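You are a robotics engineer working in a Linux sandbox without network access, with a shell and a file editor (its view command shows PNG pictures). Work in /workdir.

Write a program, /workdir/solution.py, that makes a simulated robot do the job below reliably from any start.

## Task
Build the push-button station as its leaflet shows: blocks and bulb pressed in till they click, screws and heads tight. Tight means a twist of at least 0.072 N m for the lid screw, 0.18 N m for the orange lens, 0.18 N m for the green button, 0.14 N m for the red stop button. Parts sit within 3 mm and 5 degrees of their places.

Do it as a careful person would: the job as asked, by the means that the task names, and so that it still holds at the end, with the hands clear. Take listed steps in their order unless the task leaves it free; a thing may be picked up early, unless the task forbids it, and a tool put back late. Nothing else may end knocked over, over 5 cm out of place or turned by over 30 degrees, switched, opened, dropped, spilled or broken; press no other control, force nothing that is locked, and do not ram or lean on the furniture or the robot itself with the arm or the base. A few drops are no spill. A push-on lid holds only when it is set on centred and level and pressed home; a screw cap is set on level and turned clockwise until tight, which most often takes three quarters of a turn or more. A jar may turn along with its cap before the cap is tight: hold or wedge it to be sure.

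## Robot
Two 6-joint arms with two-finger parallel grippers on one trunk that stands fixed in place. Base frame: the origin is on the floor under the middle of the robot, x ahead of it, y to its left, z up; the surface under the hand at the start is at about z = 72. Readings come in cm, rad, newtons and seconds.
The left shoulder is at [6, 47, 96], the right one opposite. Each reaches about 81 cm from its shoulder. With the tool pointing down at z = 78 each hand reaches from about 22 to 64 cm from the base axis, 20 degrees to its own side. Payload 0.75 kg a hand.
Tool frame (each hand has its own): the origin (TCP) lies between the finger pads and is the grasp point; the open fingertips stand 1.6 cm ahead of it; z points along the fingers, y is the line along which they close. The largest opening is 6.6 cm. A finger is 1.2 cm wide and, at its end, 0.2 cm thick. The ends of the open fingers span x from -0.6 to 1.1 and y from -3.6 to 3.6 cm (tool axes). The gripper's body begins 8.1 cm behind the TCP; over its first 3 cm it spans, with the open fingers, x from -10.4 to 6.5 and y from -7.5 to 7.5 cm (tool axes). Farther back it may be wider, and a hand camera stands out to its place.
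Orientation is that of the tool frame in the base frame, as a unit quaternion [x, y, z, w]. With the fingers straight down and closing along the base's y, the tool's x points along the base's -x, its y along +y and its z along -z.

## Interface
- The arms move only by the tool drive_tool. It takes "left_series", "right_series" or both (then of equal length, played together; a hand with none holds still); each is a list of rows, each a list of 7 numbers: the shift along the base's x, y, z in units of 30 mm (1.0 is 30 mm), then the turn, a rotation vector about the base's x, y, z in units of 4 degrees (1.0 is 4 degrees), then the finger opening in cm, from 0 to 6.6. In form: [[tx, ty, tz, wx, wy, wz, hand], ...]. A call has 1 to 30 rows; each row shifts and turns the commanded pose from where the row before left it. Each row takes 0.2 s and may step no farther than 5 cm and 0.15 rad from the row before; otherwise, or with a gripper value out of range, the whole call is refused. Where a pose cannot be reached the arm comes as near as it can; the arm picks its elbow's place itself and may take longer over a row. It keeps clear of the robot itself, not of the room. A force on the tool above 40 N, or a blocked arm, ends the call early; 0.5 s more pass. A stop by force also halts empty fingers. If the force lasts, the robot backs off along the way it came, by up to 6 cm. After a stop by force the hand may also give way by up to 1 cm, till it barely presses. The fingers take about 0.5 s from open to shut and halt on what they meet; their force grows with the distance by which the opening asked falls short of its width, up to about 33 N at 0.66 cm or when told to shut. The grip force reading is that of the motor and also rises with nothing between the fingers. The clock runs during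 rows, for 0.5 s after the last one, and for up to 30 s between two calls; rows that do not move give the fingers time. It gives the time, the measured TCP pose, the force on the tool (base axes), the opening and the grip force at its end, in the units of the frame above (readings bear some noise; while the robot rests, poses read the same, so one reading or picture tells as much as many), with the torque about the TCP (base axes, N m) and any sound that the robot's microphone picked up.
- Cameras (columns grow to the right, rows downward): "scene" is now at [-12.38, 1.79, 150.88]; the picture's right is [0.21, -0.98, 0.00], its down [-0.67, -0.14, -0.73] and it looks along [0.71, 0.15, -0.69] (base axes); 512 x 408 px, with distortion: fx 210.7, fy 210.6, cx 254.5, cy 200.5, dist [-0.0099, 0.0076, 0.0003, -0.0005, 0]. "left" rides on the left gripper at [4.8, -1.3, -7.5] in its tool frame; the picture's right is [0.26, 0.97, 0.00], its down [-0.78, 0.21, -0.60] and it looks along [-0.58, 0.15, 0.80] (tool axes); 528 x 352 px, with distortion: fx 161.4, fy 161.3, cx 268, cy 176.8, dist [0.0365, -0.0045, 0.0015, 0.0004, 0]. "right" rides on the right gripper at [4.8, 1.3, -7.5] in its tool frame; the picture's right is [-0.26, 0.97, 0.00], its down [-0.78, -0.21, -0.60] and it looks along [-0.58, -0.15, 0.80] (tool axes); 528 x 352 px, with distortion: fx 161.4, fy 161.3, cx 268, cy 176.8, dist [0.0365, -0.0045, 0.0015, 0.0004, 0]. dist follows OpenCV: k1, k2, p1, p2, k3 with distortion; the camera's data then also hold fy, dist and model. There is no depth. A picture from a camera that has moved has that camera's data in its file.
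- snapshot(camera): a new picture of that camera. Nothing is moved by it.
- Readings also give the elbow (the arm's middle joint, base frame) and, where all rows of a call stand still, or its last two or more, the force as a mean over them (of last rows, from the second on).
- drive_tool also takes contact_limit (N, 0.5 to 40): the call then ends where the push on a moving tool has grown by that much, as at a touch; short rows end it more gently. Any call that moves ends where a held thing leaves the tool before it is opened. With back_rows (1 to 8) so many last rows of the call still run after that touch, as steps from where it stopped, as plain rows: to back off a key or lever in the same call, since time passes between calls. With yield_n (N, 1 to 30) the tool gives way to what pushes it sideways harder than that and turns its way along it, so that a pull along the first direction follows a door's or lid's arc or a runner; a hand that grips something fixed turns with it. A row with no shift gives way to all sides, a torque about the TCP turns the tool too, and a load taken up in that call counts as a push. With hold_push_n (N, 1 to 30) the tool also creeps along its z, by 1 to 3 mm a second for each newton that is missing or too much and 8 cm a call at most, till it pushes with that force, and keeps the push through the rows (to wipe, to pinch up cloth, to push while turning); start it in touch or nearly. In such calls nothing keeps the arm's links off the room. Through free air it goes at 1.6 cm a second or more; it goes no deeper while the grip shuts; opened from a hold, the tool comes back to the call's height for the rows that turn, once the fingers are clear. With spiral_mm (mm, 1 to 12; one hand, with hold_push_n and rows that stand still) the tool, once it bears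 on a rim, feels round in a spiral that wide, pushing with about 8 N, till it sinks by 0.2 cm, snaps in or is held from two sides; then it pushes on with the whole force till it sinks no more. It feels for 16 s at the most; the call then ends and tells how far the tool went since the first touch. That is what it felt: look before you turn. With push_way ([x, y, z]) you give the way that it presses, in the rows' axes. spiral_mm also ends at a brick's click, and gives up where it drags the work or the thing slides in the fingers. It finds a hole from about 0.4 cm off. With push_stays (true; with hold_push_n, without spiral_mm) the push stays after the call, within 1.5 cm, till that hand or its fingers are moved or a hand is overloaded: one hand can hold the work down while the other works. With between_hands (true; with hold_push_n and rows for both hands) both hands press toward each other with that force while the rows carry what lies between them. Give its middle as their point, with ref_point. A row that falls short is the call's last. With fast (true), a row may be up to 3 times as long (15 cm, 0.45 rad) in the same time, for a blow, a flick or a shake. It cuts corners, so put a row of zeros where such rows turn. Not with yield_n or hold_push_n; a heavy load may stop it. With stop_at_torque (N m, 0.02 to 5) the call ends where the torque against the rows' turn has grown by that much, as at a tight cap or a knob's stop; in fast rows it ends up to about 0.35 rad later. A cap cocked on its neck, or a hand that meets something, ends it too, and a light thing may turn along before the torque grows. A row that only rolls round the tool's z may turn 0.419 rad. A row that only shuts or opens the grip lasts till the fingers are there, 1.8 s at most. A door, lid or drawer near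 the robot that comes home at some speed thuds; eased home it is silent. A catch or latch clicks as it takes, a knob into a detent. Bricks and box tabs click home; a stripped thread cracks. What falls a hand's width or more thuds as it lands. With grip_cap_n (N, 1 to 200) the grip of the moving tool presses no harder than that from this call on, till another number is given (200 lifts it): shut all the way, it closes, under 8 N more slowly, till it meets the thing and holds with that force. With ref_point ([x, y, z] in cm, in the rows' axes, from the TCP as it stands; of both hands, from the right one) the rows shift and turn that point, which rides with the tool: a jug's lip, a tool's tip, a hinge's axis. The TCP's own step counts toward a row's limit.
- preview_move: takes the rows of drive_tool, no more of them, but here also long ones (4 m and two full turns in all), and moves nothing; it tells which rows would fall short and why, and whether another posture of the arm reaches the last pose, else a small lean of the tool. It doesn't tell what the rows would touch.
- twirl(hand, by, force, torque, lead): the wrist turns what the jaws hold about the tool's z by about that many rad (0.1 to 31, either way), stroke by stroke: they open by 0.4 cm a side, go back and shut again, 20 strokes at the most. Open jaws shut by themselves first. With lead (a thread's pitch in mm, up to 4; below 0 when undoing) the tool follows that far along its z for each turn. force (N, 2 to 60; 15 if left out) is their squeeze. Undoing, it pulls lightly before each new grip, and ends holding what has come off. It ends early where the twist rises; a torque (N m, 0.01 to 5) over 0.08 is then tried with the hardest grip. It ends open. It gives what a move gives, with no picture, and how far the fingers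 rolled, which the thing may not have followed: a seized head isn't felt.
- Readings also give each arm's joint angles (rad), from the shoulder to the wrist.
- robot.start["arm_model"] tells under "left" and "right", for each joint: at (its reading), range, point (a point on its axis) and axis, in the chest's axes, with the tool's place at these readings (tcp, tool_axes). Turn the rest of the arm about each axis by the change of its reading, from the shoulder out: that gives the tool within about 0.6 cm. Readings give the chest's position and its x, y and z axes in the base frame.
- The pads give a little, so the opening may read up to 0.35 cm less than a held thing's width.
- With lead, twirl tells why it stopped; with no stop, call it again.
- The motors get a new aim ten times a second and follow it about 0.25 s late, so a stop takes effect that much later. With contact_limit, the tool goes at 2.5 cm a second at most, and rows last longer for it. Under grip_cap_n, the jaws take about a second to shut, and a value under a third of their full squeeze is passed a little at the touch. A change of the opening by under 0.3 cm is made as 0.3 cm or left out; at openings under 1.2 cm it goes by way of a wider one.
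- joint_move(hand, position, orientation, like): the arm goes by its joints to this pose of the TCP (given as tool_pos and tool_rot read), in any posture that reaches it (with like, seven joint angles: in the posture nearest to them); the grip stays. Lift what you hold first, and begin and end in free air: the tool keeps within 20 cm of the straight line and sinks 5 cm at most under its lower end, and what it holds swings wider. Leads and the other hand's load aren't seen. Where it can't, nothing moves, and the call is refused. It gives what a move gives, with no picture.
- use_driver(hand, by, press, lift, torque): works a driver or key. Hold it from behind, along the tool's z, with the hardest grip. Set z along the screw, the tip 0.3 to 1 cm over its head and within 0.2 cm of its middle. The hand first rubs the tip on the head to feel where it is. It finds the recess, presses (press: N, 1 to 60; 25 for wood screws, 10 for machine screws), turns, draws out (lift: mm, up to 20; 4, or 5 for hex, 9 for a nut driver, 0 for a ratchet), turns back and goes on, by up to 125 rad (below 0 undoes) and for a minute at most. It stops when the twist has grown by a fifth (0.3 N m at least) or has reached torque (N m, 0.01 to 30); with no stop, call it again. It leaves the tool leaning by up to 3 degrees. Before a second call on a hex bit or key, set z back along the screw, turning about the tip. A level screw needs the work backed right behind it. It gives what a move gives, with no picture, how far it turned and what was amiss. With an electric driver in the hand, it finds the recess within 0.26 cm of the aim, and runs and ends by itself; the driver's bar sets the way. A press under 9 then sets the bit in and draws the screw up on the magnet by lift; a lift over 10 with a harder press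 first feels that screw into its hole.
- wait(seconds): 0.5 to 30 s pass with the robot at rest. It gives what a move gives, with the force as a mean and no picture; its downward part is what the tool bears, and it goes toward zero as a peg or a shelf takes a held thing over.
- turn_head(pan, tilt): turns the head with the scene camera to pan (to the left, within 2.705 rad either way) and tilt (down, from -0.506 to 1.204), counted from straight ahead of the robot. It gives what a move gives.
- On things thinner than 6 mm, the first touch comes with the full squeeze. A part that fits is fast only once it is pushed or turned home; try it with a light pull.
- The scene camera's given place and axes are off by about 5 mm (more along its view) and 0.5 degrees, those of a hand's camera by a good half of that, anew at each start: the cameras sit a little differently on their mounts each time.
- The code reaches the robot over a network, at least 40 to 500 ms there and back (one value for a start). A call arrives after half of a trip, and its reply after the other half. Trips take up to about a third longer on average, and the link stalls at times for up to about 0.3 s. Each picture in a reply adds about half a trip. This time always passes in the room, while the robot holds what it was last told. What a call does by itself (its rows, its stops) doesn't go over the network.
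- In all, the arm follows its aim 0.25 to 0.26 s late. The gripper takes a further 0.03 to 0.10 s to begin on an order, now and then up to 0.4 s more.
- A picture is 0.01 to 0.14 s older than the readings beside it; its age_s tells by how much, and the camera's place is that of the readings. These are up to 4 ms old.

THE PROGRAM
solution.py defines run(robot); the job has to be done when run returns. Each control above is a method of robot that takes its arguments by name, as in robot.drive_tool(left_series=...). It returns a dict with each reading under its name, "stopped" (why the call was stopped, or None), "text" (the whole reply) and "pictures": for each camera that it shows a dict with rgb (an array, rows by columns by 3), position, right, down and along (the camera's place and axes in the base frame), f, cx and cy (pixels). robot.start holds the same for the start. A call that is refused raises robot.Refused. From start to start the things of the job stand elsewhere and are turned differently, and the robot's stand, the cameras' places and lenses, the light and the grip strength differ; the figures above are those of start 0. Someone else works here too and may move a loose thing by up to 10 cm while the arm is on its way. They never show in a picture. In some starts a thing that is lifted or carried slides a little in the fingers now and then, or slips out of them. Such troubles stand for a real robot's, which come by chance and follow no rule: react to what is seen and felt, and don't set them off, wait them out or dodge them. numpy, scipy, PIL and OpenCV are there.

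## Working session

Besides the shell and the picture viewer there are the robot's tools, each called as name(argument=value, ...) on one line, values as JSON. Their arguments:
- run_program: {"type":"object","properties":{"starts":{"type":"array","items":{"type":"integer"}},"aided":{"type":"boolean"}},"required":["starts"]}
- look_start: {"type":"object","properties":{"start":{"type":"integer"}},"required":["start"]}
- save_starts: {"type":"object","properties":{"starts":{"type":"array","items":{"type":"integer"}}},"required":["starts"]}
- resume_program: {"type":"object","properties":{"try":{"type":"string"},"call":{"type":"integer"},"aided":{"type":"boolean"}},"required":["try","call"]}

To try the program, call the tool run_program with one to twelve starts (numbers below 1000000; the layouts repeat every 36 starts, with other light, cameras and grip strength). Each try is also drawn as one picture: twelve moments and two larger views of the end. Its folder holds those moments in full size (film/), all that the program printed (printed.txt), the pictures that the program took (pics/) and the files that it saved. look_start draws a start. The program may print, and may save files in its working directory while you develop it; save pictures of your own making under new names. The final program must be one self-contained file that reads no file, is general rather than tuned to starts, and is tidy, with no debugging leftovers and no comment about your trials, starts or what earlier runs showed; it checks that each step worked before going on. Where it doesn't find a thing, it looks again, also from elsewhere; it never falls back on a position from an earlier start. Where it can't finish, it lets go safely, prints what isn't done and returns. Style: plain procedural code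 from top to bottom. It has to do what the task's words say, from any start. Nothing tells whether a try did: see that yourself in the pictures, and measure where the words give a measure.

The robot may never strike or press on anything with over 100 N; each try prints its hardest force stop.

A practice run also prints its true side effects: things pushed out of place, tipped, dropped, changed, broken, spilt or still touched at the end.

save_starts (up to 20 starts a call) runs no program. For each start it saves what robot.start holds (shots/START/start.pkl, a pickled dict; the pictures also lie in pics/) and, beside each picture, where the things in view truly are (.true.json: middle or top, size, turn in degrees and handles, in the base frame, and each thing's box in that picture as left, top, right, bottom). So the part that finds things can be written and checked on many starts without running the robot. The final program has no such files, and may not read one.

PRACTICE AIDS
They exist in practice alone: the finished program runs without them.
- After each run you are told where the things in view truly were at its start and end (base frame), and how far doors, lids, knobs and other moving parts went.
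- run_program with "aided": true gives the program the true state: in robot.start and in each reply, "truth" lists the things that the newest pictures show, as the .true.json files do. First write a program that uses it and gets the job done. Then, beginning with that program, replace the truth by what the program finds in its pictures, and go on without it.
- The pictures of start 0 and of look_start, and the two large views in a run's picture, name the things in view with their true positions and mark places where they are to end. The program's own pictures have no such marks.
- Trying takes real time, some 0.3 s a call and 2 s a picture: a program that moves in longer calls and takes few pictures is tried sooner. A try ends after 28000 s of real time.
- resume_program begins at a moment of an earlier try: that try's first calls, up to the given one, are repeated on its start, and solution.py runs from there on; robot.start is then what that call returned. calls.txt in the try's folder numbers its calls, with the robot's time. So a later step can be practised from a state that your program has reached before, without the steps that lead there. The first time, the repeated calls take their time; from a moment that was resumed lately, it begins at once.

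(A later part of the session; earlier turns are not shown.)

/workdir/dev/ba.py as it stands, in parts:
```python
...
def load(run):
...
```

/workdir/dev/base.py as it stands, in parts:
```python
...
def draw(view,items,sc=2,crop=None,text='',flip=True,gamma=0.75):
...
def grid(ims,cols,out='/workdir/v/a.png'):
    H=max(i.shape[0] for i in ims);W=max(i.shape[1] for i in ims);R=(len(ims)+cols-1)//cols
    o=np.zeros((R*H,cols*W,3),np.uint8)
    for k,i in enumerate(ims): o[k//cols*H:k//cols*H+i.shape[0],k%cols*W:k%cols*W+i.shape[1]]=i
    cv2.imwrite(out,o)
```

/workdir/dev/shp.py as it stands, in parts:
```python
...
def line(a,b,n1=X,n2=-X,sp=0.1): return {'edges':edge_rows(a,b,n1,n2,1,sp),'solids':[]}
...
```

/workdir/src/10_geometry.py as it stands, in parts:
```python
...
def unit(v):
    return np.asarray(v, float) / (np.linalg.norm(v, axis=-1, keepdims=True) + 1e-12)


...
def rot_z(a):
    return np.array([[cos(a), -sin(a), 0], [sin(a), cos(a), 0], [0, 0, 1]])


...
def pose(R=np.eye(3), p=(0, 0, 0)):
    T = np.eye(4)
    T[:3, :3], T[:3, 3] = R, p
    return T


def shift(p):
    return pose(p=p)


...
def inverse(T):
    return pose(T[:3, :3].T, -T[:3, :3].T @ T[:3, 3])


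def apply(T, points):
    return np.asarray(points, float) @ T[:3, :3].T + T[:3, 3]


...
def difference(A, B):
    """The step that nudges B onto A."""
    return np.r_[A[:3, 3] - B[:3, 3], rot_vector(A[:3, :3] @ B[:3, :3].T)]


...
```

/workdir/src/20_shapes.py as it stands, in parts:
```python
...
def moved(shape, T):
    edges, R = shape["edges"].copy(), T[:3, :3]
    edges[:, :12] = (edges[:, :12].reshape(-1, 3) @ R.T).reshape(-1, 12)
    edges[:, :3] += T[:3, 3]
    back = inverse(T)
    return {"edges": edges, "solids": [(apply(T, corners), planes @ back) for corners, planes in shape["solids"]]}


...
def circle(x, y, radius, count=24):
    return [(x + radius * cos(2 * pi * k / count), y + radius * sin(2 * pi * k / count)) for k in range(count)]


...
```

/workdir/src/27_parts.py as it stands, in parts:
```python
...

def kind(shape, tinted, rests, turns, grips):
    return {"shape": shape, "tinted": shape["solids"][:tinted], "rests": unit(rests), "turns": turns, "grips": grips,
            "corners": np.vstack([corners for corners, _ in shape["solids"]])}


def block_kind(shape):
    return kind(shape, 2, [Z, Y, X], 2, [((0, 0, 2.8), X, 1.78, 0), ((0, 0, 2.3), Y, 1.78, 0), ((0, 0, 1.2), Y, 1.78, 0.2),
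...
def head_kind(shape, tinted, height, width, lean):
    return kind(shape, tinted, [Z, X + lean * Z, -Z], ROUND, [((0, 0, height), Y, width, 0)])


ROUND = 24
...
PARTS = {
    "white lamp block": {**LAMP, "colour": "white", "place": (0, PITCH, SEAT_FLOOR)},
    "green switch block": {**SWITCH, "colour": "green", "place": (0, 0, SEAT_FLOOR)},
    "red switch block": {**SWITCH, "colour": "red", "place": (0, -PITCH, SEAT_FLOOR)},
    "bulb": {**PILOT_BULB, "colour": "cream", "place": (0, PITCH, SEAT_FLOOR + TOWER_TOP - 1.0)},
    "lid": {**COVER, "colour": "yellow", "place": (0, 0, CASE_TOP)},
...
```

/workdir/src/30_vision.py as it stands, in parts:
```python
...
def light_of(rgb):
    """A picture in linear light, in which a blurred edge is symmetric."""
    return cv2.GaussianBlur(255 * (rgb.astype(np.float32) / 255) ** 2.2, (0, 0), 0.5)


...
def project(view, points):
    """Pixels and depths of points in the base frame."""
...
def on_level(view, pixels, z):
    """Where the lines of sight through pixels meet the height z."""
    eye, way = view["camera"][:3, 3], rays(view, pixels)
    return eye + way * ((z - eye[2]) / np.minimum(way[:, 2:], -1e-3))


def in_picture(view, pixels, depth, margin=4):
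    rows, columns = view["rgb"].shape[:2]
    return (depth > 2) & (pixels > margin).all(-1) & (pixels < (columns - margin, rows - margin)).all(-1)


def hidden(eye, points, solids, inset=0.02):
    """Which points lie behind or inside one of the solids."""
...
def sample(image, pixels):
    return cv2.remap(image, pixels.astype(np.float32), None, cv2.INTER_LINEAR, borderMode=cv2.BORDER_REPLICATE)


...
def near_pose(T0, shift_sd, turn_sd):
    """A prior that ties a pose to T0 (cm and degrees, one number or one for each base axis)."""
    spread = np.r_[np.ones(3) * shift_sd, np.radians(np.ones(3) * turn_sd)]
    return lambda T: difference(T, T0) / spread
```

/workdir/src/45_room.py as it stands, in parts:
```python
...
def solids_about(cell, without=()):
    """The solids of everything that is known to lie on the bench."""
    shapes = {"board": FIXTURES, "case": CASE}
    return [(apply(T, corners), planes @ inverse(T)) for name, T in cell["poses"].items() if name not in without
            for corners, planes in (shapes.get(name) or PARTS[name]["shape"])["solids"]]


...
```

run_program(starts=[2,5,24,13,7,32], aided=true)

```text
start 2: the program ran to its end; ended at 307 s after 147 calls; force stops 0; side effects: none; picture: runs/016_start2/film.png
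truly, at the start (base frame, cm): station lid middle [33.8, 5.0, 74.8], turned -90.0 degrees; white legend plate middle [47.4, 46.8, 72.4], turned -68.0 degrees; black legend plate middle [26.3, 13.9, 73.3], turned 34.0 degrees; red legend plate middle [54.6, 42.7, 73.3], turned -164.0 degrees; white lamp block middle [37.3, 43.7, 73.4], turned 76.0 degrees; green switch block middle [55.4, 19.2, 73.8], turned 148.0 degrees; red switch block middle [56.2, 0.9, 73.8], turned -17.0 degrees; pilot bulb middle [31.7, 31.2, 73.5], turned -47.0 degrees; lid screw middle [42.3, -11.8, 74.9], turned -90.0 degrees; lid screw middle [42.3, -16.2, 74.9], turned -90.0 degrees; orange lens middle [27.2, -21.3, 74.2], turned -169.0 degrees; green button middle [37.0, -36.8, 72.9], turned -167.0 degrees; red stop button middle [28.5, -12.3, 74.3], turned 45.0 degrees; red screwdriver middle [50.3, -19.5, 74.4], turned 90.0 degrees; button kit board middle [41.3, 5.0, 73.6], turned -90.0 degrees; station case middle [45.3, 5.0, 74.8], turned -90.0 degrees
truly, at the end (base frame, cm): station lid middle [33.8, 5.0, 74.8], turned -90.0 degrees; white legend plate middle [47.4, 46.8, 72.4], turned -68.0 degrees; black legend plate middle [26.3, 13.9, 73.3], turned 34.0 degrees; red legend plate middle [54.6, 42.7, 73.3], turned -164.0 degrees; white lamp block middle [37.3, 43.7, 73.4], turned 76.0 degrees; green switch block middle [55.4, 19.2, 73.8], turned 148.0 degrees; red switch block middle [56.2, 0.9, 73.8], turned -17.0 degrees; pilot bulb middle [31.7, 31.2, 73.5], turned -47.0 degrees; lid screw middle [42.3, -11.8, 74.9], turned -90.0 degrees; lid screw middle [42.3, -16.2, 74.9], turned -90.0 degrees; orange lens middle [27.2, -21.3, 74.2], turned -169.0 degrees; green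 button middle [37.0, -36.8, 72.9], turned -167.0 degrees; red stop button middle [28.5, -12.3, 74.3], turned 45.0 degrees; red screwdriver middle [50.3, -19.5, 74.4], turned 90.0 degrees

start 5: the program ran to its end; ended at 307 s after 146 calls; force stops 0; side effects: none; picture: runs/016_start5/film.png
truly, at the start (base frame, cm): station lid middle [38.8, -5.0, 74.8], turned -90.0 degrees; white legend plate middle [57.1, 36.5, 72.4], turned -85.0 degrees; black legend plate middle [34.8, 8.4, 73.3], turned 160.0 degrees; red legend plate middle [44.4, 32.3, 73.2], turned 88.0 degrees; white lamp block middle [40.2, -20.4, 73.8], turned 157.0 degrees; green switch block middle [64.4, 14.2, 73.4], turned -9.0 degrees; red switch block middle [62.5, 28.3, 73.8], turned 17.0 degrees; pilot bulb middle [51.1, 8.7, 73.5], turned -103.0 degrees; lid screw middle [47.3, -21.8, 74.9], turned -90.0 degrees; lid screw middle [47.3, -26.2, 74.9], turned -90.0 degrees; orange lens middle [43.9, -49.8, 73.4], turned 180.0 degrees; green button middle [34.9, -19.7, 73.8], turned -53.0 degrees; red stop button middle [33.2, -40.0, 74.3], turned -165.0 degrees; red screwdriver middle [55.3, -29.5, 74.4], turned 90.0 degrees; button kit board middle [46.3, -5.0, 73.6], turned -90.0 degrees; station case middle [50.3, -5.0, 74.8], turned -90.0 degrees
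truly, at the end (base frame, cm): station lid middle [38.8, -5.0, 74.8], turned -90.0 degrees; white legend plate middle [63.2, 41.8, 72.5], turned -103.0 degrees; black legend plate middle [34.8, 8.4, 73.3], turned 160.0 degrees; red legend plate middle [44.4, 32.3, 73.2], turned 88.0 degrees; white lamp block middle [40.2, -20.4, 73.8], turned 157.0 degrees; green switch block middle [64.4, 14.2, 73.4], turned -9.0 degrees; red switch block middle [62.5, 28.3, 73.8], turned 17.0 degrees; lid screw middle [47.3, -21.8, 74.9], turned -90.0 degrees; lid screw middle [47.3, -26.2, 74.9], turned -90.0 degrees; orange lens middle [43.9, -49.8, 73.4], turned 180.0 degrees; green button middle [34.9, -19.7, 73.8], turned -53.0 degrees; red stop button middle [33.2, -40.0, 74.3], turned -165.0 degrees; red screwdriver middle [55.3, -29.5, 74.4], turned 90.0 degrees

start 24: the program ran to its end; ended at 328 s after 146 calls; force stops 0; side effects: none; picture: runs/016_start24/film.png
truly, at the start (base frame, cm): station lid middle [33.8, -5.0, 74.8], turned -90.0 degrees; white legend plate middle [54.9, 31.5, 73.7], turned -137.0 degrees; black legend plate middle [31.3, 12.6, 73.3], turned 151.0 degrees; red legend plate middle [42.1, 33.5, 73.0], turned 178.0 degrees; white lamp block middle [43.3, 12.5, 74.5], turned -90.0 degrees; green switch block middle [59.0, 22.4, 73.4], turned 0.0 degrees; red switch block middle [59.5, 4.8, 73.4], turned 0.0 degrees; pilot bulb middle [28.7, 5.6, 73.5], turned -28.0 degrees; lid screw middle [42.3, -21.8, 74.9], turned -90.0 degrees; lid screw middle [42.3, -26.2, 74.9], turned -90.0 degrees; orange lens middle [32.9, -47.0, 73.3], turned 82.0 degrees; green button middle [28.0, -36.5, 73.8], turned -95.0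 degrees; red stop button middle [27.2, 1.0, 74.3], turned -11.0 degrees; station case middle [45.3, -5.0, 74.8], turned -90.0 degrees; button kit board middle [41.3, -5.0, 73.6], turned -90.0 degrees; red screwdriver middle [50.3, -29.5, 74.4], turned 90.0 degrees
truly, at the end (base frame, cm): station lid middle [33.8, -5.0, 74.8], turned -90.0 degrees; white legend plate middle [54.9, 31.5, 73.7], turned -137.0 degrees; black legend plate middle [31.3, 12.6, 73.3], turned 151.0 degrees; red legend plate middle [42.1, 33.5, 73.0], turned 178.0 degrees; white lamp block middle [43.3, 12.5, 74.5], turned -90.0 degrees; green switch block middle [59.0, 22.4, 73.4], turned 0.0 degrees; red switch block middle [59.5, 4.8, 73.4], turned 0.0 degrees; pilot bulb middle [28.7, 5.6, 73.5], turned -28.0 degrees; lid screw middle [42.3, -21.8, 74.9], turned -90.0 degrees; lid screw middle [42.3, -26.2, 74.9], turned -90.0 degrees; orange lens middle [32.9, -47.0, 73.3], turned 82.0 degrees; green button middle [28.0, -36.5, 73.8], turned -95.0 degrees; red stop button middle [27.2, 1.0, 74.3], turned -11.0 degrees; red screwdriver middle [50.3, -29.5, 74.4], turned 90.0 degrees

start 13: the program ran to its end; ended at 334 s after 146 calls; force stops 0; side effects: none; picture: runs/016_start13/film.png
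truly, at the start (base frame, cm): station lid middle [36.2, 5.2, 74.8], turned -55.0 degrees; white legend plate middle [45.3, 44.5, 72.9], turned 53.0 degrees; black legend plate middle [47.6, 29.0, 73.3], turned -90.0 degrees; red legend plate middle [56.5, 46.8, 72.4], turned -62.0 degrees; white lamp block middle [48.3, 22.5, 74.5], turned -90.0 degrees; green switch block middle [64.2, 28.1, 73.4], turned 0.0 degrees; red switch block middle [64.9, 15.3, 73.3], turned -23.0 degrees; pilot bulb middle [36.5, 19.9, 73.5], turned -45.0 degrees; lid screw middle [47.3, -11.8, 74.9], turned -90.0 degrees; orange lens middle [33.1, -21.1, 74.2], turned -82.0 degrees; green button middle [37.6, -10.3, 73.8], turned -33.0 degrees; red stop button middle [33.9, -30.8, 74.3], turned -67.0 degrees; station case middle [50.3, 5.0, 74.8], turned -90.0 degrees; button kit board middle [46.3, 5.0, 73.6], turned -90.0 degrees; red screwdriver middle [55.3, -19.5, 74.4], turned 90.0 degrees
truly, at the end (base frame, cm): station lid middle [36.2, 5.2, 74.8], turned -55.0 degrees; white legend plate middle [45.3, 44.5, 72.9], turned 53.0 degrees; black legend plate middle [47.6, 29.0, 73.3], turned -90.0 degrees; red legend plate middle [56.5, 46.8, 72.4], turned -62.0 degrees; white lamp block middle [57.7, 23.9, 74.5], turned -90.0 degrees; green switch block middle [64.2, 28.1, 73.4], turned 0.0 degrees; red switch block middle [64.9, 15.3, 73.3], turned -23.0 degrees; lid screw middle [47.3, -11.8, 74.9], turned -90.0 degrees; lid screw middle [47.3, -16.2, 74.9], turned -90.0 degrees; orange lens middle [33.1, -21.1, 74.2], turned -82.0 degrees; green button middle [37.6, -10.3, 73.8], turned -33.0 degrees; red stop button middle [33.9, -30.8, 74.3], turned -67.0 degrees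; red screwdriver middle [55.3, -19.5, 74.4], turned 90.0 degrees

start 7: the program ran to its end; ended at 337 s after 146 calls; force stops 0; side effects: none; picture: runs/016_start7/film.png
truly, at the start (base frame, cm): station lid middle [33.0, 7.3, 74.8], turned 83.0 degrees; white legend plate middle [53.8, 38.9, 73.3], turned 160.0 degrees; black legend plate middle [42.6, 29.0, 73.3], turned -90.0 degrees; red legend plate middle [42.6, 35.5, 73.3], turned -90.0 degrees; white lamp block middle [43.3, 22.5, 74.5], turned -90.0 degrees; green switch block middle [55.7, 1.6, 73.8], turned 165.0 degrees; red switch block middle [58.0, 11.3, 73.8], turned 0.0 degrees; pilot bulb middle [31.0, 31.1, 73.5], turned -8.0 degrees; lid screw middle [42.3, -11.8, 74.9], turned -90.0 degrees; lid screw middle [42.3, -16.2, 74.9], turned -90.0 degrees; orange lens middle [38.7, -33.4, 73.8], turned -96.0 degrees; green button middle [30.1, -29.6, 73.8], turned 162.0 degrees; red stop button middle [26.5, -17.6, 74.3], turned -2.0 degrees; station case middle [45.3, 5.0, 74.8], turned -90.0 degrees; button kit board middle [41.3, 5.0, 73.6], turned -90.0 degrees; red screwdriver middle [50.3, -19.5, 74.4], turned 90.0 degrees
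truly, at the end (base frame, cm): station lid middle [33.0, 7.3, 74.8], turned 83.0 degrees; white legend plate middle [53.8, 38.9, 73.3], turned 160.0 degrees; black legend plate middle [42.6, 29.0, 73.3], turned -90.0 degrees; red legend plate middle [42.6, 35.5, 73.3], turned -90.0 degrees; white lamp block middle [43.3, 22.5, 74.5], turned -90.0 degrees; green switch block middle [55.7, 1.6, 73.8], turned 165.0 degrees; red switch block middle [58.0, 11.3, 73.8], turned 0.0 degrees; pilot bulb middle [31.0, 31.1, 73.5], turned -8.0 degrees; lid screw middle [42.3, -11.8, 74.9], turned -90.0 degrees; lid screw middle [42.3, -16.2, 74.9], turned -90.0 degrees; orange lens middle [38.7, -33.4, 73.8], turned -96.0 degrees; green button middle [30.1, -29.6, 73.8], turned 162.0 degrees; red stop button middle [26.5, -17.6, 74.3], turned -2.0 degrees; red screwdriver middle [50.3, -19.5, 74.4], turned 90.0 degrees

start 32: the program ran to its end; ended at 355 s after 146 calls; force stops 0; side effects: none; picture: runs/016_start32/film.png
truly, at the start (base frame, cm): station lid middle [34.0, 0.5, 74.8], turned 85.0 degrees; white legend plate middle [40.3, 45.6, 72.4], turned 62.0 degrees; black legend plate middle [25.1, 3.1, 73.3], turned 86.0 degrees; red legend plate middle [55.3, 46.1, 72.4], turned -43.0 degrees; white lamp block middle [38.9, 20.3, 73.8], turned -41.0 degrees; green switch block middle [57.7, 10.5, 73.8], turned 9.0 degrees; red switch block middle [59.3, 27.6, 73.4], turned 0.0 degrees; lid screw middle [42.3, -11.8, 74.9], turned -90.0 degrees; lid screw middle [42.3, -16.2, 74.9], turned -90.0 degrees; orange lens middle [25.5, -23.9, 74.2], turned -117.0 degrees; green button middle [39.7, -37.0, 72.9], turned 135.0 degrees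; red stop button middle [27.7, -17.0, 74.3], turned 94.0 degrees; button kit board middle [41.3, 5.0, 73.6], turned -90.0 degrees; station case middle [45.3, 5.0, 74.8], turned -90.0 degrees; red screwdriver middle [50.3, -19.5, 74.4], turned 90.0 degrees; button station leaflet middle [73.2, -2.2, 85.3], turned -89.0 degrees
truly, at the end (base frame, cm): station lid middle [34.0, 0.5, 74.8], turned 85.0 degrees; white legend plate middle [40.3, 45.6, 72.4], turned 62.0 degrees; black legend plate middle [25.1, 3.1, 73.3], turned 86.0 degrees; red legend plate middle [55.3, 46.1, 72.4], turned -43.0 degrees; white lamp block middle [38.9, 20.3, 73.8], turned -41.0 degrees; green switch block middle [57.7, 10.5, 73.8], turned 9.0 degrees; red switch block middle [59.3, 27.6, 73.4], turned 0.0 degrees; lid screw middle [42.3, -11.8, 74.9], turned -90.0 degrees; lid screw middle [42.3, -16.2, 74.9], turned -90.0 degrees; orange lens middle [25.5, -23.9, 74.2], turned -117.0 degrees; green button middle [39.7, -37.0, 72.9], turned 135.0 degrees; red stop button middle [27.7, -17.0, 74.3], turned 94.0 degrees; red screwdriver middle [50.3, -19.5, 74.4], turned 90.0 degrees
```

```bash
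cd /workdir/dev; cat > s3.py <<'E'
from base import *
ims=[]
N=['white legend plate','black legend plate','red legend plate','white lamp block','green switch block','red switch block','pilot bulb','orange lens','green button','red stop button','lid screw','station lid']
for s in (2,5,24,13,7,32):
    D=pickle.load(open(f'/workdir/runs/016_start{s}/survey.pkl','rb'))
    for n in N:
        k=[x for x in D['close'] if x.startswith(n)][0]
        ims.append(cv2.resize(draw(D['close'][k][1],[],sc=2,crop=(np.array(D['truth'][k]['centre']),38),gamma=1),(128,128)))
grid(ims,12)
E
python s3.py
```

```text
(no output)
```

View /workdir/v/a.png

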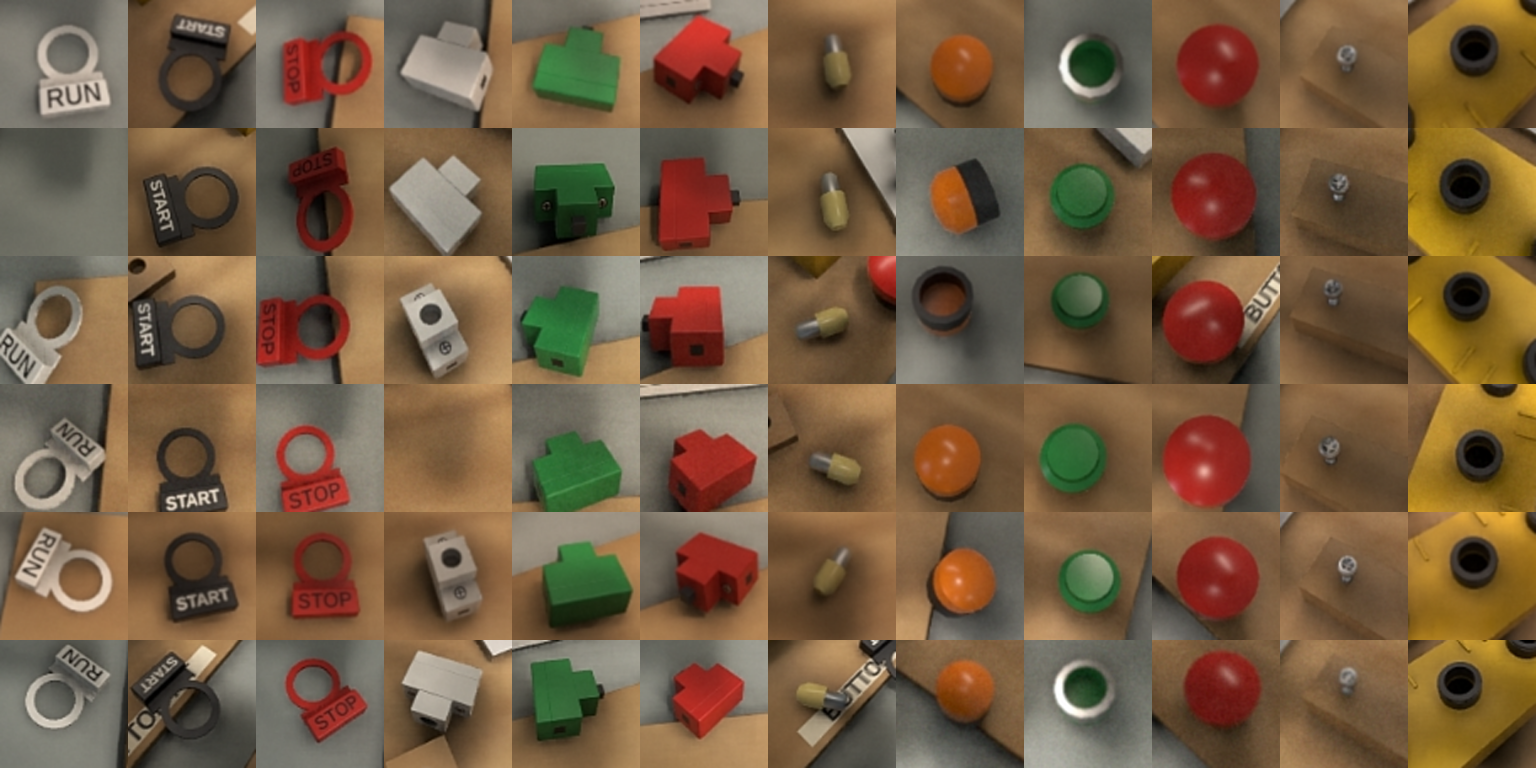

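```bash
cd /workdir/dev; cat > s4.py <<'E'
from base import *
from scipy.cluster.vq import kmeans2
N=['white legend plate','black legend plate','red legend plate','white lamp block','green switch block','red switch block','pilot bulb','orange lens','green button','red stop button','lid screw','station lid']
def feat(v):
    l=np.log(cv2.GaussianBlur(v['rgb'].astype(np.float32),(0,0),.7)+10); return np.dstack([l[...,0]-l[...,1],l[...,2]-l[...,1],l[...,1]])
im1=np.full((520,760,3),255,np.uint8); im2=im1.copy()
for s in (2,5,24,13,7,32):
    D=pickle.load(open(f'/workdir/runs/016_start{s}/survey.pkl','rb')); B=D['poses']['board']; st={}
    for k,vs in D['close'].items():
      for v in vs:
        f=feat(v); px=np.stack(np.meshgrid(np.arange(2,528,4),np.arange(2,352,4)),-1).reshape(-1,2); P=on_level(v,px,BOARD_TOP); b=apply(inverse(B),P)
        ok=~hidden(v['camera'][:3,3],P,v['solids']+moved(CASE,D['poses']['case'])['solids']); F=f[px[:,1],px[:,0]]
        wood=ok&(abs(b[:,0])<16)&(abs(b[:,1])<36); mat=ok&(abs(b[:,0]-2)<17)&(abs(abs(b[:,1])-43)<4)
        w=np.median(F[wood],0); st.setdefault(v['hand'],[]).append(np.r_[w,np.median(F[mat],0)-w if mat.sum()>200 else [np.nan]*3])
        c=project(v,np.array(D['truth'][k]['centre']))[0].astype(int); r=9 if 'bulb' in k or 'screw' in k else 18
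        sl=np.s_[max(c[1]-r,0):c[1]+r:2,max(c[0]-r,0):c[0]+r:2]; g=(f[sl]-w).reshape(-1,3); col=v['rgb'][sl].reshape(-1,3)[:,::-1]
        x=((g[:,0]+1.4)*250).astype(int).clip(0,759); im1[((0.9-g[:,1])*250).astype(int).clip(0,519),x]=col; im2[((0.7-g[:,2])*200).astype(int).clip(0,519),x]=col
    for h,a in st.items(): print(s,h,np.nanmedian(a,0).round(2),np.nanstd(a,0).round(2))
for u in np.arange(-1,1.6,.5):
    for im in(im1,im2): cv2.line(im,(int((u+1.4)*250),0),(int((u+1.4)*250),520),(255,200,150)); cv2.putText(im,str(u),(int((u+1.4)*250),12),0,.4,(0,0,0))
for u in np.arange(-1.5,1,.5):
    for im,y in((im1,int((.9-u)*250)),(im2,int((.7-u)*200))): cv2.line(im,(0,y),(760,y),(255,200,150)); cv2.putText(im,str(u),(0,y),0,.4,(0,0,0))
grid([im1,im2],2)
E
python s4.py
```

```text
2 left [ 0.27 -0.38  4.83 -0.23  0.3  -0.1 ] [0.01 0.01 0.12 0.01 0.01 0.08]
2 right [ 0.25 -0.38  4.85 -0.24  0.3   0.16] [0.01 0.01 0.11 0.01 0.01 0.18]
5 left [ 0.24 -0.4   4.8  -0.24  0.3  -0.04] [0.01 0.01 0.09 0.01 0.01 0.08]
5 right [ 0.23 -0.38  4.87 -0.24  0.31  0.07] [0.   0.01 0.14 0.   0.01 0.17]
24 left [ 0.23 -0.38  4.95 -0.24  0.31 -0.04] [0.01 0.01 0.1  0.01 0.01 0.12]
24 right [ 0.25 -0.38  4.81 -0.24  0.31  0.13] [0.   0.01 0.1  0.   0.01 0.22]
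13 left [ 0.26 -0.4   4.89 -0.24  0.3  -0.  ] [0.01 0.01 0.09 0.01 0.01 0.08]
13 right [ 0.26 -0.39  4.8  -0.24  0.3   0.24] [0.   0.   0.12 0.   0.   0.24]
7 left [ 0.3  -0.41  4.77 -0.25  0.31 -0.11] [0.01 0.01 0.09 0.01 0.01 0.12]
7 right [ 0.26 -0.36  4.91 -0.24  0.3  -0.01] [0.01 0.01 0.09 0.01 0.   0.24]
32 left [ 0.24 -0.38  4.82 -0.24  0.3  -0.01] [0.04 0.07 0.19 0.01 0.01 0.18]
32 right [ 0.24 -0.38  4.87 -0.25  0.31  0.17] [0.01 0.01 0.14 0.01 0.01 0.17]
numpy/_core/fromnumeric.py:3860: RuntimeWarning: Mean of empty slice.
  return _methods._mean(a, axis=axis, dtype=dtype,
numpy/_core/_methods.py:136: RuntimeWarning: invalid value encountered in divide
  ret = um.true_divide(
/workdir/dev/s4.py:17: RuntimeWarning: invalid value encountered in cast
  x=((g[:,0]+1.4)*250).astype(int).clip(0,759); im1[((0.9-g[:,1])*250).astype(int).clip(0,519),x]=col; im2[((0.7-g[:,2])*200).astype(int).clip(0,519),x]=col
```

View /workdir/v/a.png

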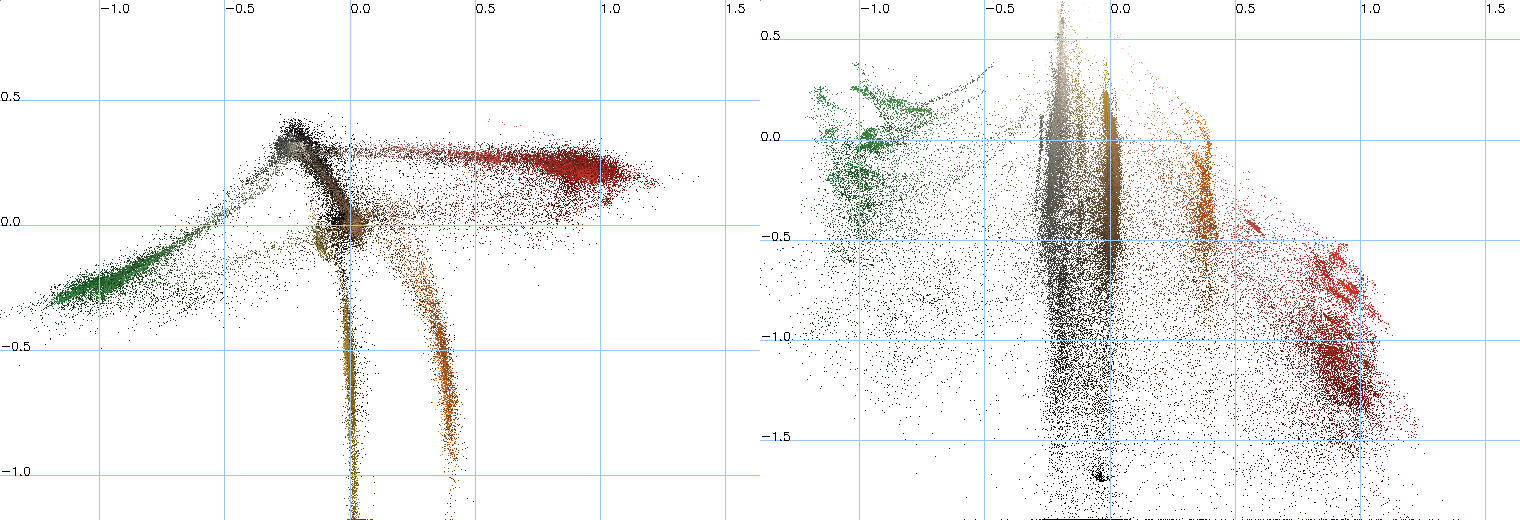

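```bash
cd /workdir; cat > src/60_finding.py <<'E'
# ---------------------------------------------------------------- finding loose parts
# A colour is log(red / green), log(blue / green) and log(brightness), each taken against the board's wood
# in the same light; then the spread of these three.

COLOURS = {"wood": (0, 0, -0.05, 0.04, 0.06, 0.35), "mat": (-0.24, 0.3, -0.06, 0.05, 0.06, 0.13),
           "white": (-0.2, 0.31, 0.35, 0.05, 0.06, 0.2), "black": (-0.19, 0.3, -0.95, 0.07, 0.09, 0.3),
           "red": (0.85, 0.22, -0.8, 0.22, 0.1, 0.5), "green": (-0.9, -0.18, 0.1, 0.2, 0.15, 0.5),
           "orange": (0.36, -0.5, -0.2, 0.08, 0.3, 0.5), "yellow": (0, -0.85, 0.1, 0.05, 0.3, 0.5),
           "cream": (-0.13, -0.05, 0.15, 0.035, 0.06, 0.3)}
PATCH, SLIDE = 64, 12


def tints(cell, view):
    """For each colour, how likely each pixel of a view is to show it (0 to 255)."""
    if "tints" in view:
        return view["tints"]
    red, green, blue = np.log(cv2.GaussianBlur(view["rgb"].astype(np.float32), (0, 0), 0.6) + 10).transpose(2, 0, 1)
    features = np.array([red - green, blue - green, green])
    coarse = features[:, 2::4, 2::4].copy()
    ground = on_level(view, np.indices(coarse.shape[1:]).reshape(2, -1).T[:, ::-1] * 4 + 2, BOARD_TOP)
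    local = np.abs(apply(inverse(cell["poses"]["board"]), ground)).reshape(*coarse.shape[1:], 3)
    on_board = (local < (16.2, 36.7, 1)).all(-1)
    covered = hidden(view["camera"][:3, 3], ground, view["solids"] + moved(CASE, cell["poses"]["case"])["solids"])
    bare = (local < (30, 55, 1)).all(-1) & ~covered.reshape(on_board.shape)
    coarse[:2, ~on_board] -= np.float32(COLOURS["mat"][:2])[:, None]
    cast = np.median(coarse[:2, bare | (bare.sum() < 100)], axis=1)[:, None, None]
    weight = np.float32(bare & (np.abs(coarse[:2] - cast).sum(0) < 0.15)) + 1e-4
    for _ in range(2):
        shade = cv2.GaussianBlur(coarse[2] * weight, (0, 0), 4) / cv2.GaussianBlur(weight, (0, 0), 4)
        weight /= 1 + ((coarse[2] - shade) / 0.12) ** 2
    features[:2] -= cast
    features[2] -= cv2.resize(shade, green.shape[::-1])
    odds = {}
    for colour, numbers in COLOURS.items():
        mean, spread = np.float32(numbers).reshape(2, 3, 1, 1)
        odds[colour] = (1 + (((features - mean) / spread) ** 2).sum(0) / 6) ** -5 / np.sqrt(spread.prod())
    odds["mat"] *= cv2.resize(np.float32(1.01 - on_board), green.shape[::-1])
    total = sum(odds.values())
    odds["steel"] = odds["white"] + odds["black"]
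    view["tints"] = {colour: np.uint8(255 * part / total) for colour, part in odds.items()}
    return view["tints"]


def blocked(view, points, others):
    """Which points are out of the picture, or in line with the fingers or with other things."""
    pixels, depth = project(view, points)
    eye = view["camera"][:3, 3]
    beyond = eye + (points - eye) * ((BOARD_TOP + 0.02 - eye[2]) / np.minimum(points[:, 2:] - eye[2], -0.1))
    return ~in_picture(view, pixels, depth, 1) | hidden(eye, beyond, view["solids"] + others, 0)


def clear_views(views, spot, others, count):
    """The nearest views that have a free sight of a spot."""
    probes = spot + 1.2 * np.array([X, -X, Y, -Y, 0.5 * Z])
    rated = []
    for view in views:
        eye = view["camera"][:3, 3]
        seen = (in_picture(view, *project(view, probes)) & ~hidden(eye, probes, view["solids"] + others)).mean()
        if seen > 0.5:
            rated.append((np.linalg.norm(eye - spot) / seen ** 2, view))
    return [view for _, view in sorted(rated, key=lambda entry: entry[0])[:count]]


def patch_of(cell, view, part, spot, others):
    """The part's colours in a view, on a square that faces the camera around a spot."""
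    eye = view["camera"][:3, 3]
    along = unit(spot - eye)
    right = unit(np.cross(view["camera"][:3, 1], along))
    axes = np.array([right, np.cross(along, right), along])
    step = np.linalg.norm(part["corners"] - part["middle"], axis=1).max() / (PATCH / 2 - SLIDE - 1)
    points = spot + (np.indices((PATCH, PATCH)).reshape(2, -1).T[:, ::-1] - PATCH / 2) * step @ axes[:2]
    pixels = project(view, points)[0].reshape(PATCH, PATCH, 2)
    own, grey = (sample(tints(cell, view)[colour], pixels) / np.float32(255) for colour in (part["colour"], "steel"))
    known = np.float32(~blocked(view, points, others)).reshape(PATCH, PATCH)
    return {"eye": eye, "axes": axes, "scale": np.linalg.norm(spot - eye) / step, "coloured": (known * own).sum(),
            "match": np.dstack([np.maximum(own, 0.35 * grey), np.maximum(grey, 0.35 * own)]) * known[..., None],
            "plain": known * (1 - own)}


def in_patch(patch, points):
    local = (points - patch["eye"]) @ patch["axes"].T
    return local[..., :2] / local[..., 2:] * patch["scale"]


def overlap(patches, part, T, shifts):
    """How well the part's outline covers its colours (0 to 1), at T moved by each of the shifts."""
    solids = [(apply(T, corners), tinted) for corners, tinted in part["paint"]]
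    middle, common, either = apply(T, part["middle"]), 0, 40
    for patch in patches:
        outline = np.zeros((PATCH - 2 * SLIDE, PATCH - 2 * SLIDE, 2), np.float32)
        centre = in_patch(patch, middle)
        for corners, tinted in sorted(solids, key=lambda solid: -solid[0].mean(0) @ patch["axes"][2]):
            polygon = cv2.convexHull(np.int32((0.97 * (in_patch(patch, corners) - centre) + PATCH / 2 - SLIDE) * 16))
            cv2.fillConvexPoly(outline, polygon, (1, 0) if tinted else (0, 1), shift=4)
        where = in_patch(patch, middle + shifts)[None] + SLIDE
        common += sample(cv2.matchTemplate(patch["match"], outline, cv2.TM_CCORR), where)[0]
        either += sample(cv2.matchTemplate(patch["plain"], outline.sum(2), cv2.TM_CCORR), where)[0] + patch["coloured"]
    return common / either


def upright(up):
    """The least rotation that turns a direction upward."""
    return Rotation.align_vectors([Z], [up])[0].as_matrix()


def resting(part, R, spot, level):
    """The pose of a part that is turned by R, with its middle over a spot and its lowest point at a level."""
    x, y = spot[:2] - (R @ part["middle"])[:2]
    return pose(R, (x, y, level - (part["corners"] @ R[2]).min()))


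def ways_to_lie(cell, part, spot):
    """Poses in which a part may lie near a spot: on the board, on the mat or across the step between them."""
    board = cell["poses"]["board"]
    local = apply(inverse(board), spot)[:2]
    beyond = np.abs(local) - (16.5, 37)
    edge = np.cross(Z, board[:3, beyond.argmax()]) * np.sign(local[beyond.argmax()])
    grounds = [(0, BOARD_TOP)] * int(beyond.max() < 1.5) + [(0, TABLE)] * int(beyond.max() > 0)
    grounds += [(radians(14), TABLE), (radians(28), TABLE)] * int(-1 < beyond.max() < 3)
    return [resting(part, rot(tilt * edge) @ rot_z(2 * pi * k / 24) @ upright(up), spot, level)
            for tilt, level in grounds for up in part["rests"]
            for k in range(24 // part["turns"] if abs(up[2]) == 1 else 24)]


def at_rest(part, T):
    """T made level, if it is near to a way of resting on level ground."""
    up = part["rests"][(part["rests"] @ T[2, :3]).argmax()]
    R = upright(T[:3, :3] @ up) @ T[:3, :3]
    return pose(R, apply(T, part["middle"]) - R @ part["middle"]) if up @ T[2, :3] > cos(radians(4)) else T


def recognise(cell, views, name, spot):
    """The pose near a spot that best fits a part, and its score (0 to 1)."""
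    part, others = PARTS[name], solids_about(cell, [name])
    views = clear_views(views, spot, others, 3)
    if not views:
        return None, 0
    patches = [patch_of(cell, view, part, spot, others) for view in views]
    span = SLIDE * np.linalg.norm(spot - patches[0]["eye"]) / patches[0]["scale"]
    shifts = np.array(list(product(np.linspace(-span, span, 21), np.linspace(-span, span, 21), [0])))
    guesses = []
    for T in ways_to_lie(cell, part, spot):
        scores = overlap(patches, part, T, shifts)
        guesses.append((scores.max(), shift(shifts[scores.argmax()]) @ T))
    guesses.sort(key=lambda guess: -guess[0])
    results, tried = [(None, 0)], []
    for score, T in guesses:
        fresh = all(np.linalg.norm(difference(T, other)[3:]) > 0.5 for other in tried)
        if len(tried) < 4 and score > max(0.25, guesses[0][0] - 0.12) and fresh:
            tried.append(T)
            T, found, _ = fit(views, part["shape"], T, near_pose(T, 0.3, 8), (5, 3, 2, 2), others)
            results.append((at_rest(part, T), overlap(patches, part, T, np.zeros((1, 3)))[0] * found ** 0.5))
    return max(results, key=lambda result: result[1])


def likely_spots(cell, views, name, count):
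    """The spots of the bench at which the views agree most on a part's colour."""
    part, board, others = PARTS[name], cell["poses"]["board"], solids_about(cell, [name])
    plan = np.stack(np.meshgrid(np.arange(-27, 29, 0.5), np.arange(-55, 55, 0.5), [0], indexing="ij"), -1)[:, :, 0]
    plan[..., 2] = part["lying height"] - (BOARD_TOP - TABLE) * (np.abs(plan) > (17.5, 38, 1)).any(-1)
    points = apply(board, plan)
    votes, weights = 0, 0.2
    for view in views:
        weight = (25 / np.linalg.norm(points - view["camera"][:3, 3], axis=-1).clip(22)) ** 3
        pixels, depth = project(view, points)
        weight *= (weight > 0.15) & in_picture(view, pixels, depth)
        weight[weight > 0] *= ~blocked(view, points[weight > 0], others)
        votes, weights = votes + weight * sample(tints(cell, view)[part["colour"]], pixels) / 255, weights + weight
    agreement = cv2.GaussianBlur((votes / weights) ** 2, (0, 0), 0.7 * np.ptp(part["corners"][:, :2], axis=0).min())
    spots = []
    for _ in range(count):
        spots.append(points.reshape(-1, 3)[agreement.argmax()])
        agreement[np.linalg.norm(points - spots[-1], axis=-1) < 3] = 0
    return spots


def search(cell, views, name, count=5):
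    """The best pose of a part anywhere in the views, and its score."""
    best = (None, 0)
    for spot in likely_spots(cell, views, name, count):
        best = max(best, recognise(cell, views, name, spot), key=lambda result: result[1])
    return best
E
python - <<'E'
s=open('src/27_parts.py').read()
s=s.replace('''def kind(shape, tinted, rests, turns, grips):
    return {"shape": shape, "tinted": shape["solids"][:tinted], "rests": unit(rests), "turns": turns, "grips": grips,
            "corners": np.vstack([corners for corners, _ in shape["solids"]])}
''','''def kind(shape, tinted, rests, turns, grips):
    corners = np.vstack([corners for corners, _ in shape["solids"]])
    return {"shape": shape, "paint": [(solid[0], k < tinted) for k, solid in enumerate(shape["solids"])],
            "rests": unit(rests), "turns": turns, "grips": grips, "corners": corners,
            "middle": (corners.min(0) + corners.max(0)) / 2, "lying height": 0.55 * np.ptp(corners, axis=0).min()}
''')
s=s.replace('''    return kind(shape, tinted, [Z, X + lean * Z, -Z], ROUND, [((0, 0, height), Y, width, 0)])
''','''    head = kind(shape, tinted, [Z, X + lean * Z, -Z], ROUND, [((0, 0, height), Y, width, 0)])
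    head["paint"].append((np.c_[circle(0, 0, 1.05, 12), np.zeros(12)], True))
    return head
''')
open('src/27_parts.py','w').write(s)
E
cat > dev/d1.py <<'E'
from base import *
TN={'lid':'station lid','green switch block':0,'green button':0,'red switch block':0,'red stop button':0,'red plate':'red legend plate','orange lens':0,'white lamp block':0,'white plate':'white legend plate','black plate':'black legend plate','bulb':'pilot bulb'}
def load(f):
    D=pickle.load(open(f,'rb'))
    for v in D['views']+sum(D.get('close',{}).values(),[]): v['tone']=light_of(v['rgb'])
    return D
if __name__=='__main__':
  for s in sys.argv[1:]:
    D=load(f'/workdir/runs/016_start{s}/survey.pkl'); cell={'poses':dict(D['poses'])}; t0=time.process_time()
    for n,tn in TN.items():
        c=np.array(D['truth'][tn or n]['centre']); out=[]; best=(None,0)
        for spot in likely_spots(cell,D['views'],n,4):
            r=recognise(cell,D['views'],n,spot); best=max(best,r,key=lambda r:r[1]); out.append('%.2f%s'%(r[1],'*' if np.linalg.norm(spot-c)<(5 if n=='lid' else 2.5) else ' '))
        if best[1]>.3: cell['poses'][n]=best[0]
        print(s,'%-19s'%n,*out,(apply(best[0],PARTS[n]['middle'])-c).round(1) if best[1] else '')
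    print('cpu',time.process_time()-t0)
E
cd dev; python d1.py 2 > /tmp/o1 & python d1.py 32 > /tmp/o2; wait; cat /tmp/o1 /tmp/o2
```

```text
2 lid                 0.71* 0.47  0.72* 0.74* [-0.  -0.2 -0. ]
2 green switch block  0.78* 0.15  0.14  0.17  [ 0.  -0.3  0. ]
2 green button        0.14  0.13  0.00  0.10  [-22.5  68.2   0.4]
2 red switch block    0.64* 0.37  0.36  0.42  [-0.  -0.3 -0.1]
2 red stop button     0.62* 0.27  0.23  0.19  [ 0.  -0.2  0.3]
2 red plate           0.59* 0.55* 0.46  0.31  [ 0.2 -0.4 -0.6]
2 orange lens         0.59* 0.13  0.13  0.13  [-0.1 -0.2 -0. ]
2 white lamp block    0.17  0.13  0.15  0.18  [ 31.9 -18.1  -0.5]
2 white plate         0.00  0.00  0.15  0.00  [ 17.3 -43.1  -0. ]
2 black plate         0.33* 0.00  0.00  0.00  [-0.  -0.2 -0.1]
2 bulb                0.40* 0.00  0.00  0.00  [ 0.2 -0.2 -0.1]
cpu 31.704235421999996
32 lid                 0.43* 0.71  0.70* 0.72  [ 0.7  0.2 -0. ]
32 green switch block  0.66* 0.67  0.14  0.12  [ 1.   0.2 -0.2]
32 green button        0.12  0.12  0.00  0.13  [-23.8  70.1   0.9]
32 red switch block    0.75* 0.37  0.29  0.71  [ 0.8  0.2 -0.1]
32 red stop button     0.60* 0.27  0.13  0.19* [ 0.7  0.1 -0.1]
32 red plate           0.64* 0.64* 0.13  0.38* [ 0.8  0.1 -0.1]
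32 orange lens         0.60* 0.27* 0.14  0.11  [ 0.7  0.2 -0. ]
32 white lamp block    0.76* 0.18  0.18  0.15  [ 0.6  0.3 -0.2]
32 white plate         0.10  0.00  0.00  0.00  [ 26.2 -45.7  -0.2]
32 black plate         0.00  0.00  0.09  0.00  [-7.4 -7.1 -1.1]
32 bulb                0.44* 0.00  0.00  0.00  [0.6 0.1 0. ]
cpu 31.951302877999996
```

```bash
cd /workdir/dev; cat > d2.py <<'E'
from d1 import *
import base
D=load(f'/workdir/runs/016_start{sys.argv[1]}/survey.pkl'); cell={'poses':dict(D['poses'])}
COL={'wood':(60,110,150),'mat':(110,120,110),'white':(255,255,255),'black':(0,0,0),'red':(0,0,255),'green':(0,255,0),'orange':(0,128,255),'yellow':(0,255,255),'cream':(255,0,255)}
def cls(v):
    t=tints(cell,v); return sum(t[c][...,None]/255*np.array(k) for c,k in COL.items()).astype(np.uint8)[::-1,::-1]
V=[D['views'][int(k)] for k in sys.argv[2].split(',')]
grid([draw(v,[],sc=1,gamma=1) for v in V]+[cls(v) for v in V],len(V))
E
python d2.py 2 0,1,14
```

```text
(no output)
```

View /workdir/v/a.png

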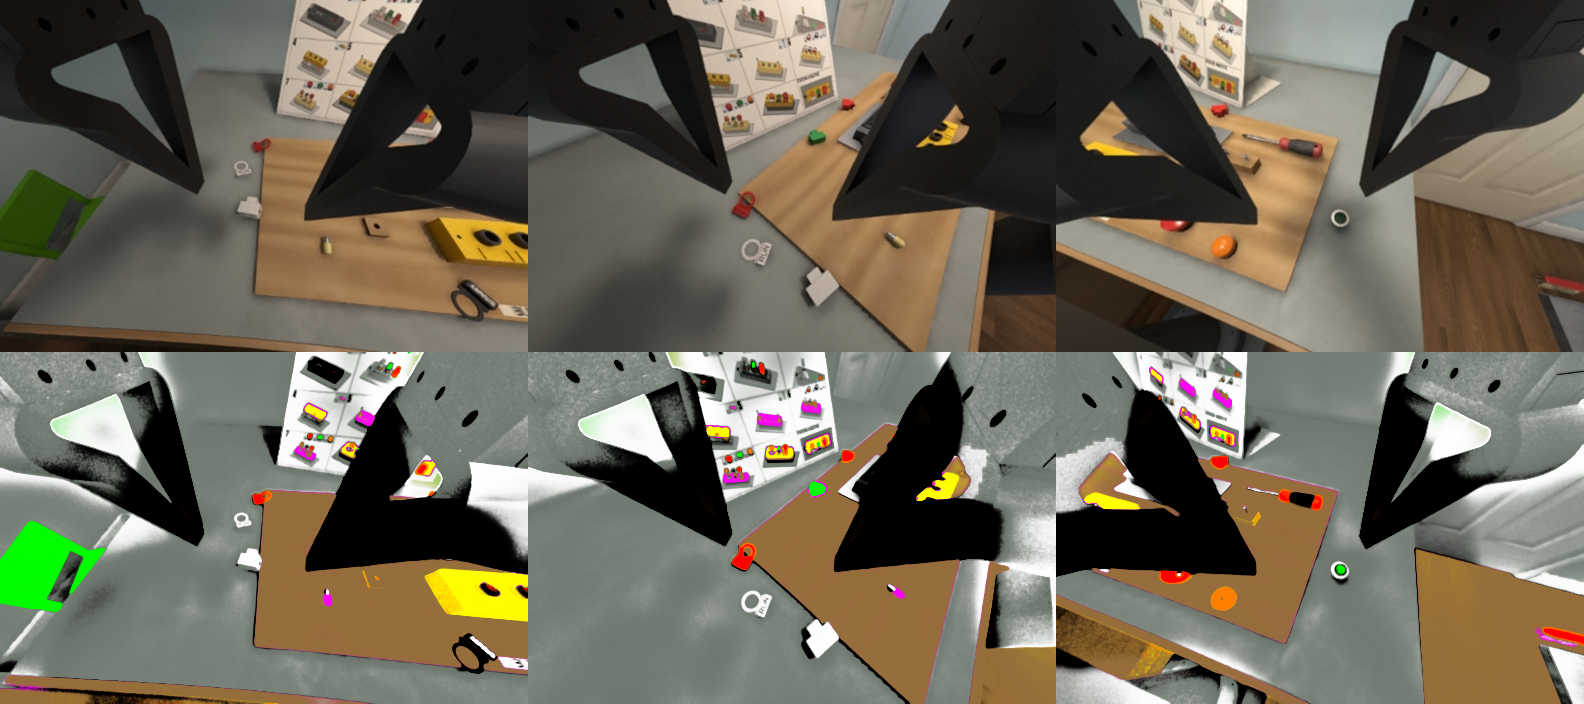

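```bash
cd /workdir; python - <<'E'
s=open('src/60_finding.py').read()
s=s.replace("np.arange(-27, 29, 0.5), np.arange(-55, 55, 0.5)","np.arange(-18.5, 29, 0.5), np.arange(-50, 55, 0.5)")
s=s.replace('''    agreement = cv2.GaussianBlur((votes / weights) ** 2, (0, 0), 0.7 * np.ptp(part["corners"][:, :2], axis=0).min())
''','''    size = 0.6 * np.ptp(part["corners"][:, :2], axis=0).mean()
    agreement = cv2.GaussianBlur(votes / weights, (0, 0), size) - 1.5 * cv2.GaussianBlur(votes / weights, (0, 0), 2.5 * size)
''').replace("agreement[np.linalg.norm(points - spots[-1], axis=-1) < 3] = 0","agreement[np.linalg.norm(points - spots[-1], axis=-1) < max(3, size)] = -1")
s=s.replace("    votes, weights = 0, 0.2\n","    others += moved(LEAFLET, board)[\"solids\"]\n    votes, weights = 0, 0.3\n")
open('src/60_finding.py','w').write(s)
E
cd dev; python -m cProfile -s tottime d1.py 32 | head -32 | cut -c1-150
```

```text
32 lid                 0.45* 0.62* 0.30  0.00  [ 0.7  0.2 -0. ]
32 green switch block  0.65* 0.40  0.12  0.00  [ 0.9  0.2 -0.2]
32 green button        0.39* 0.00  0.00  0.00  [ 0.6  0.2 -0.4]
32 red switch block    0.29  0.34  0.75* 0.30  [ 0.8  0.2 -0.1]
32 red stop button     0.60* 0.27  0.00  0.15  [ 0.7  0.1 -0.1]
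32 red plate           0.64* 0.19  0.18  0.64* [ 0.8  0.1 -0.1]
32 orange lens         0.60* 0.00  0.00  0.00  [ 0.7  0.2 -0. ]
32 white lamp block    0.77* 0.18  0.19  0.00  [ 0.6  0.3 -0.2]
32 white plate         0.41* 0.12  0.00  0.00  [0.8 0.2 0.1]
32 black plate         0.19  0.16  0.20* 0.00  [0.7 0.1 0.1]
32 bulb                0.44* 0.00  0.00  0.00  [0.6 0.1 0. ]
cpu 45.683572101
         8635710 function calls (8621053 primitive calls) in 48.459 seconds

   Ordered by: internal time

   ncalls  tottime  percall  cumtime  percall filename:lineno(function)
    31266   19.785    0.001   19.785    0.001 {matchTemplate}
     4076    4.266    0.001    9.041    0.002 30_vision.py:46(hidden)
   601804    4.248    0.000    4.248    0.000 {method 'reduce' of 'numpy.ufunc' objects}
     5211    1.694    0.000   26.836    0.005 60_finding.py:85(overlap)
   115242    1.359    0.000    1.359    0.000 60_finding.py:80(in_patch)
     9240    1.186    0.000    1.613    0.000 30_vision.py:17(project)
   202803    1.027    0.000    2.487    0.000 _methods.py:117(_mean)
    35402    0.831    0.000    0.831    0.000 {remap}
      572    0.781    0.001    1.384    0.002 60_finding.py:13(tints)
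   202803    0.557    0.000    0.678    0.000 _methods.py:75(_count_reduce_items)
    13918    0.483    0.000    1.715    0.000 10_geometry.py:31(rot_vector)
     5211    0.428    0.000    1.000    0.000 60_finding.py:101(upright)
    67297    0.415    0.000    0.415    0.000 {method 'astype' of 'numpy.ndarray' objects}
       11    0.394    0.036    6.854    0.623 60_finding.py:156(likely_spots)
     1188    0.388    0.000    1.035    0.001 30_vision.py:86(edge_candidates)
```

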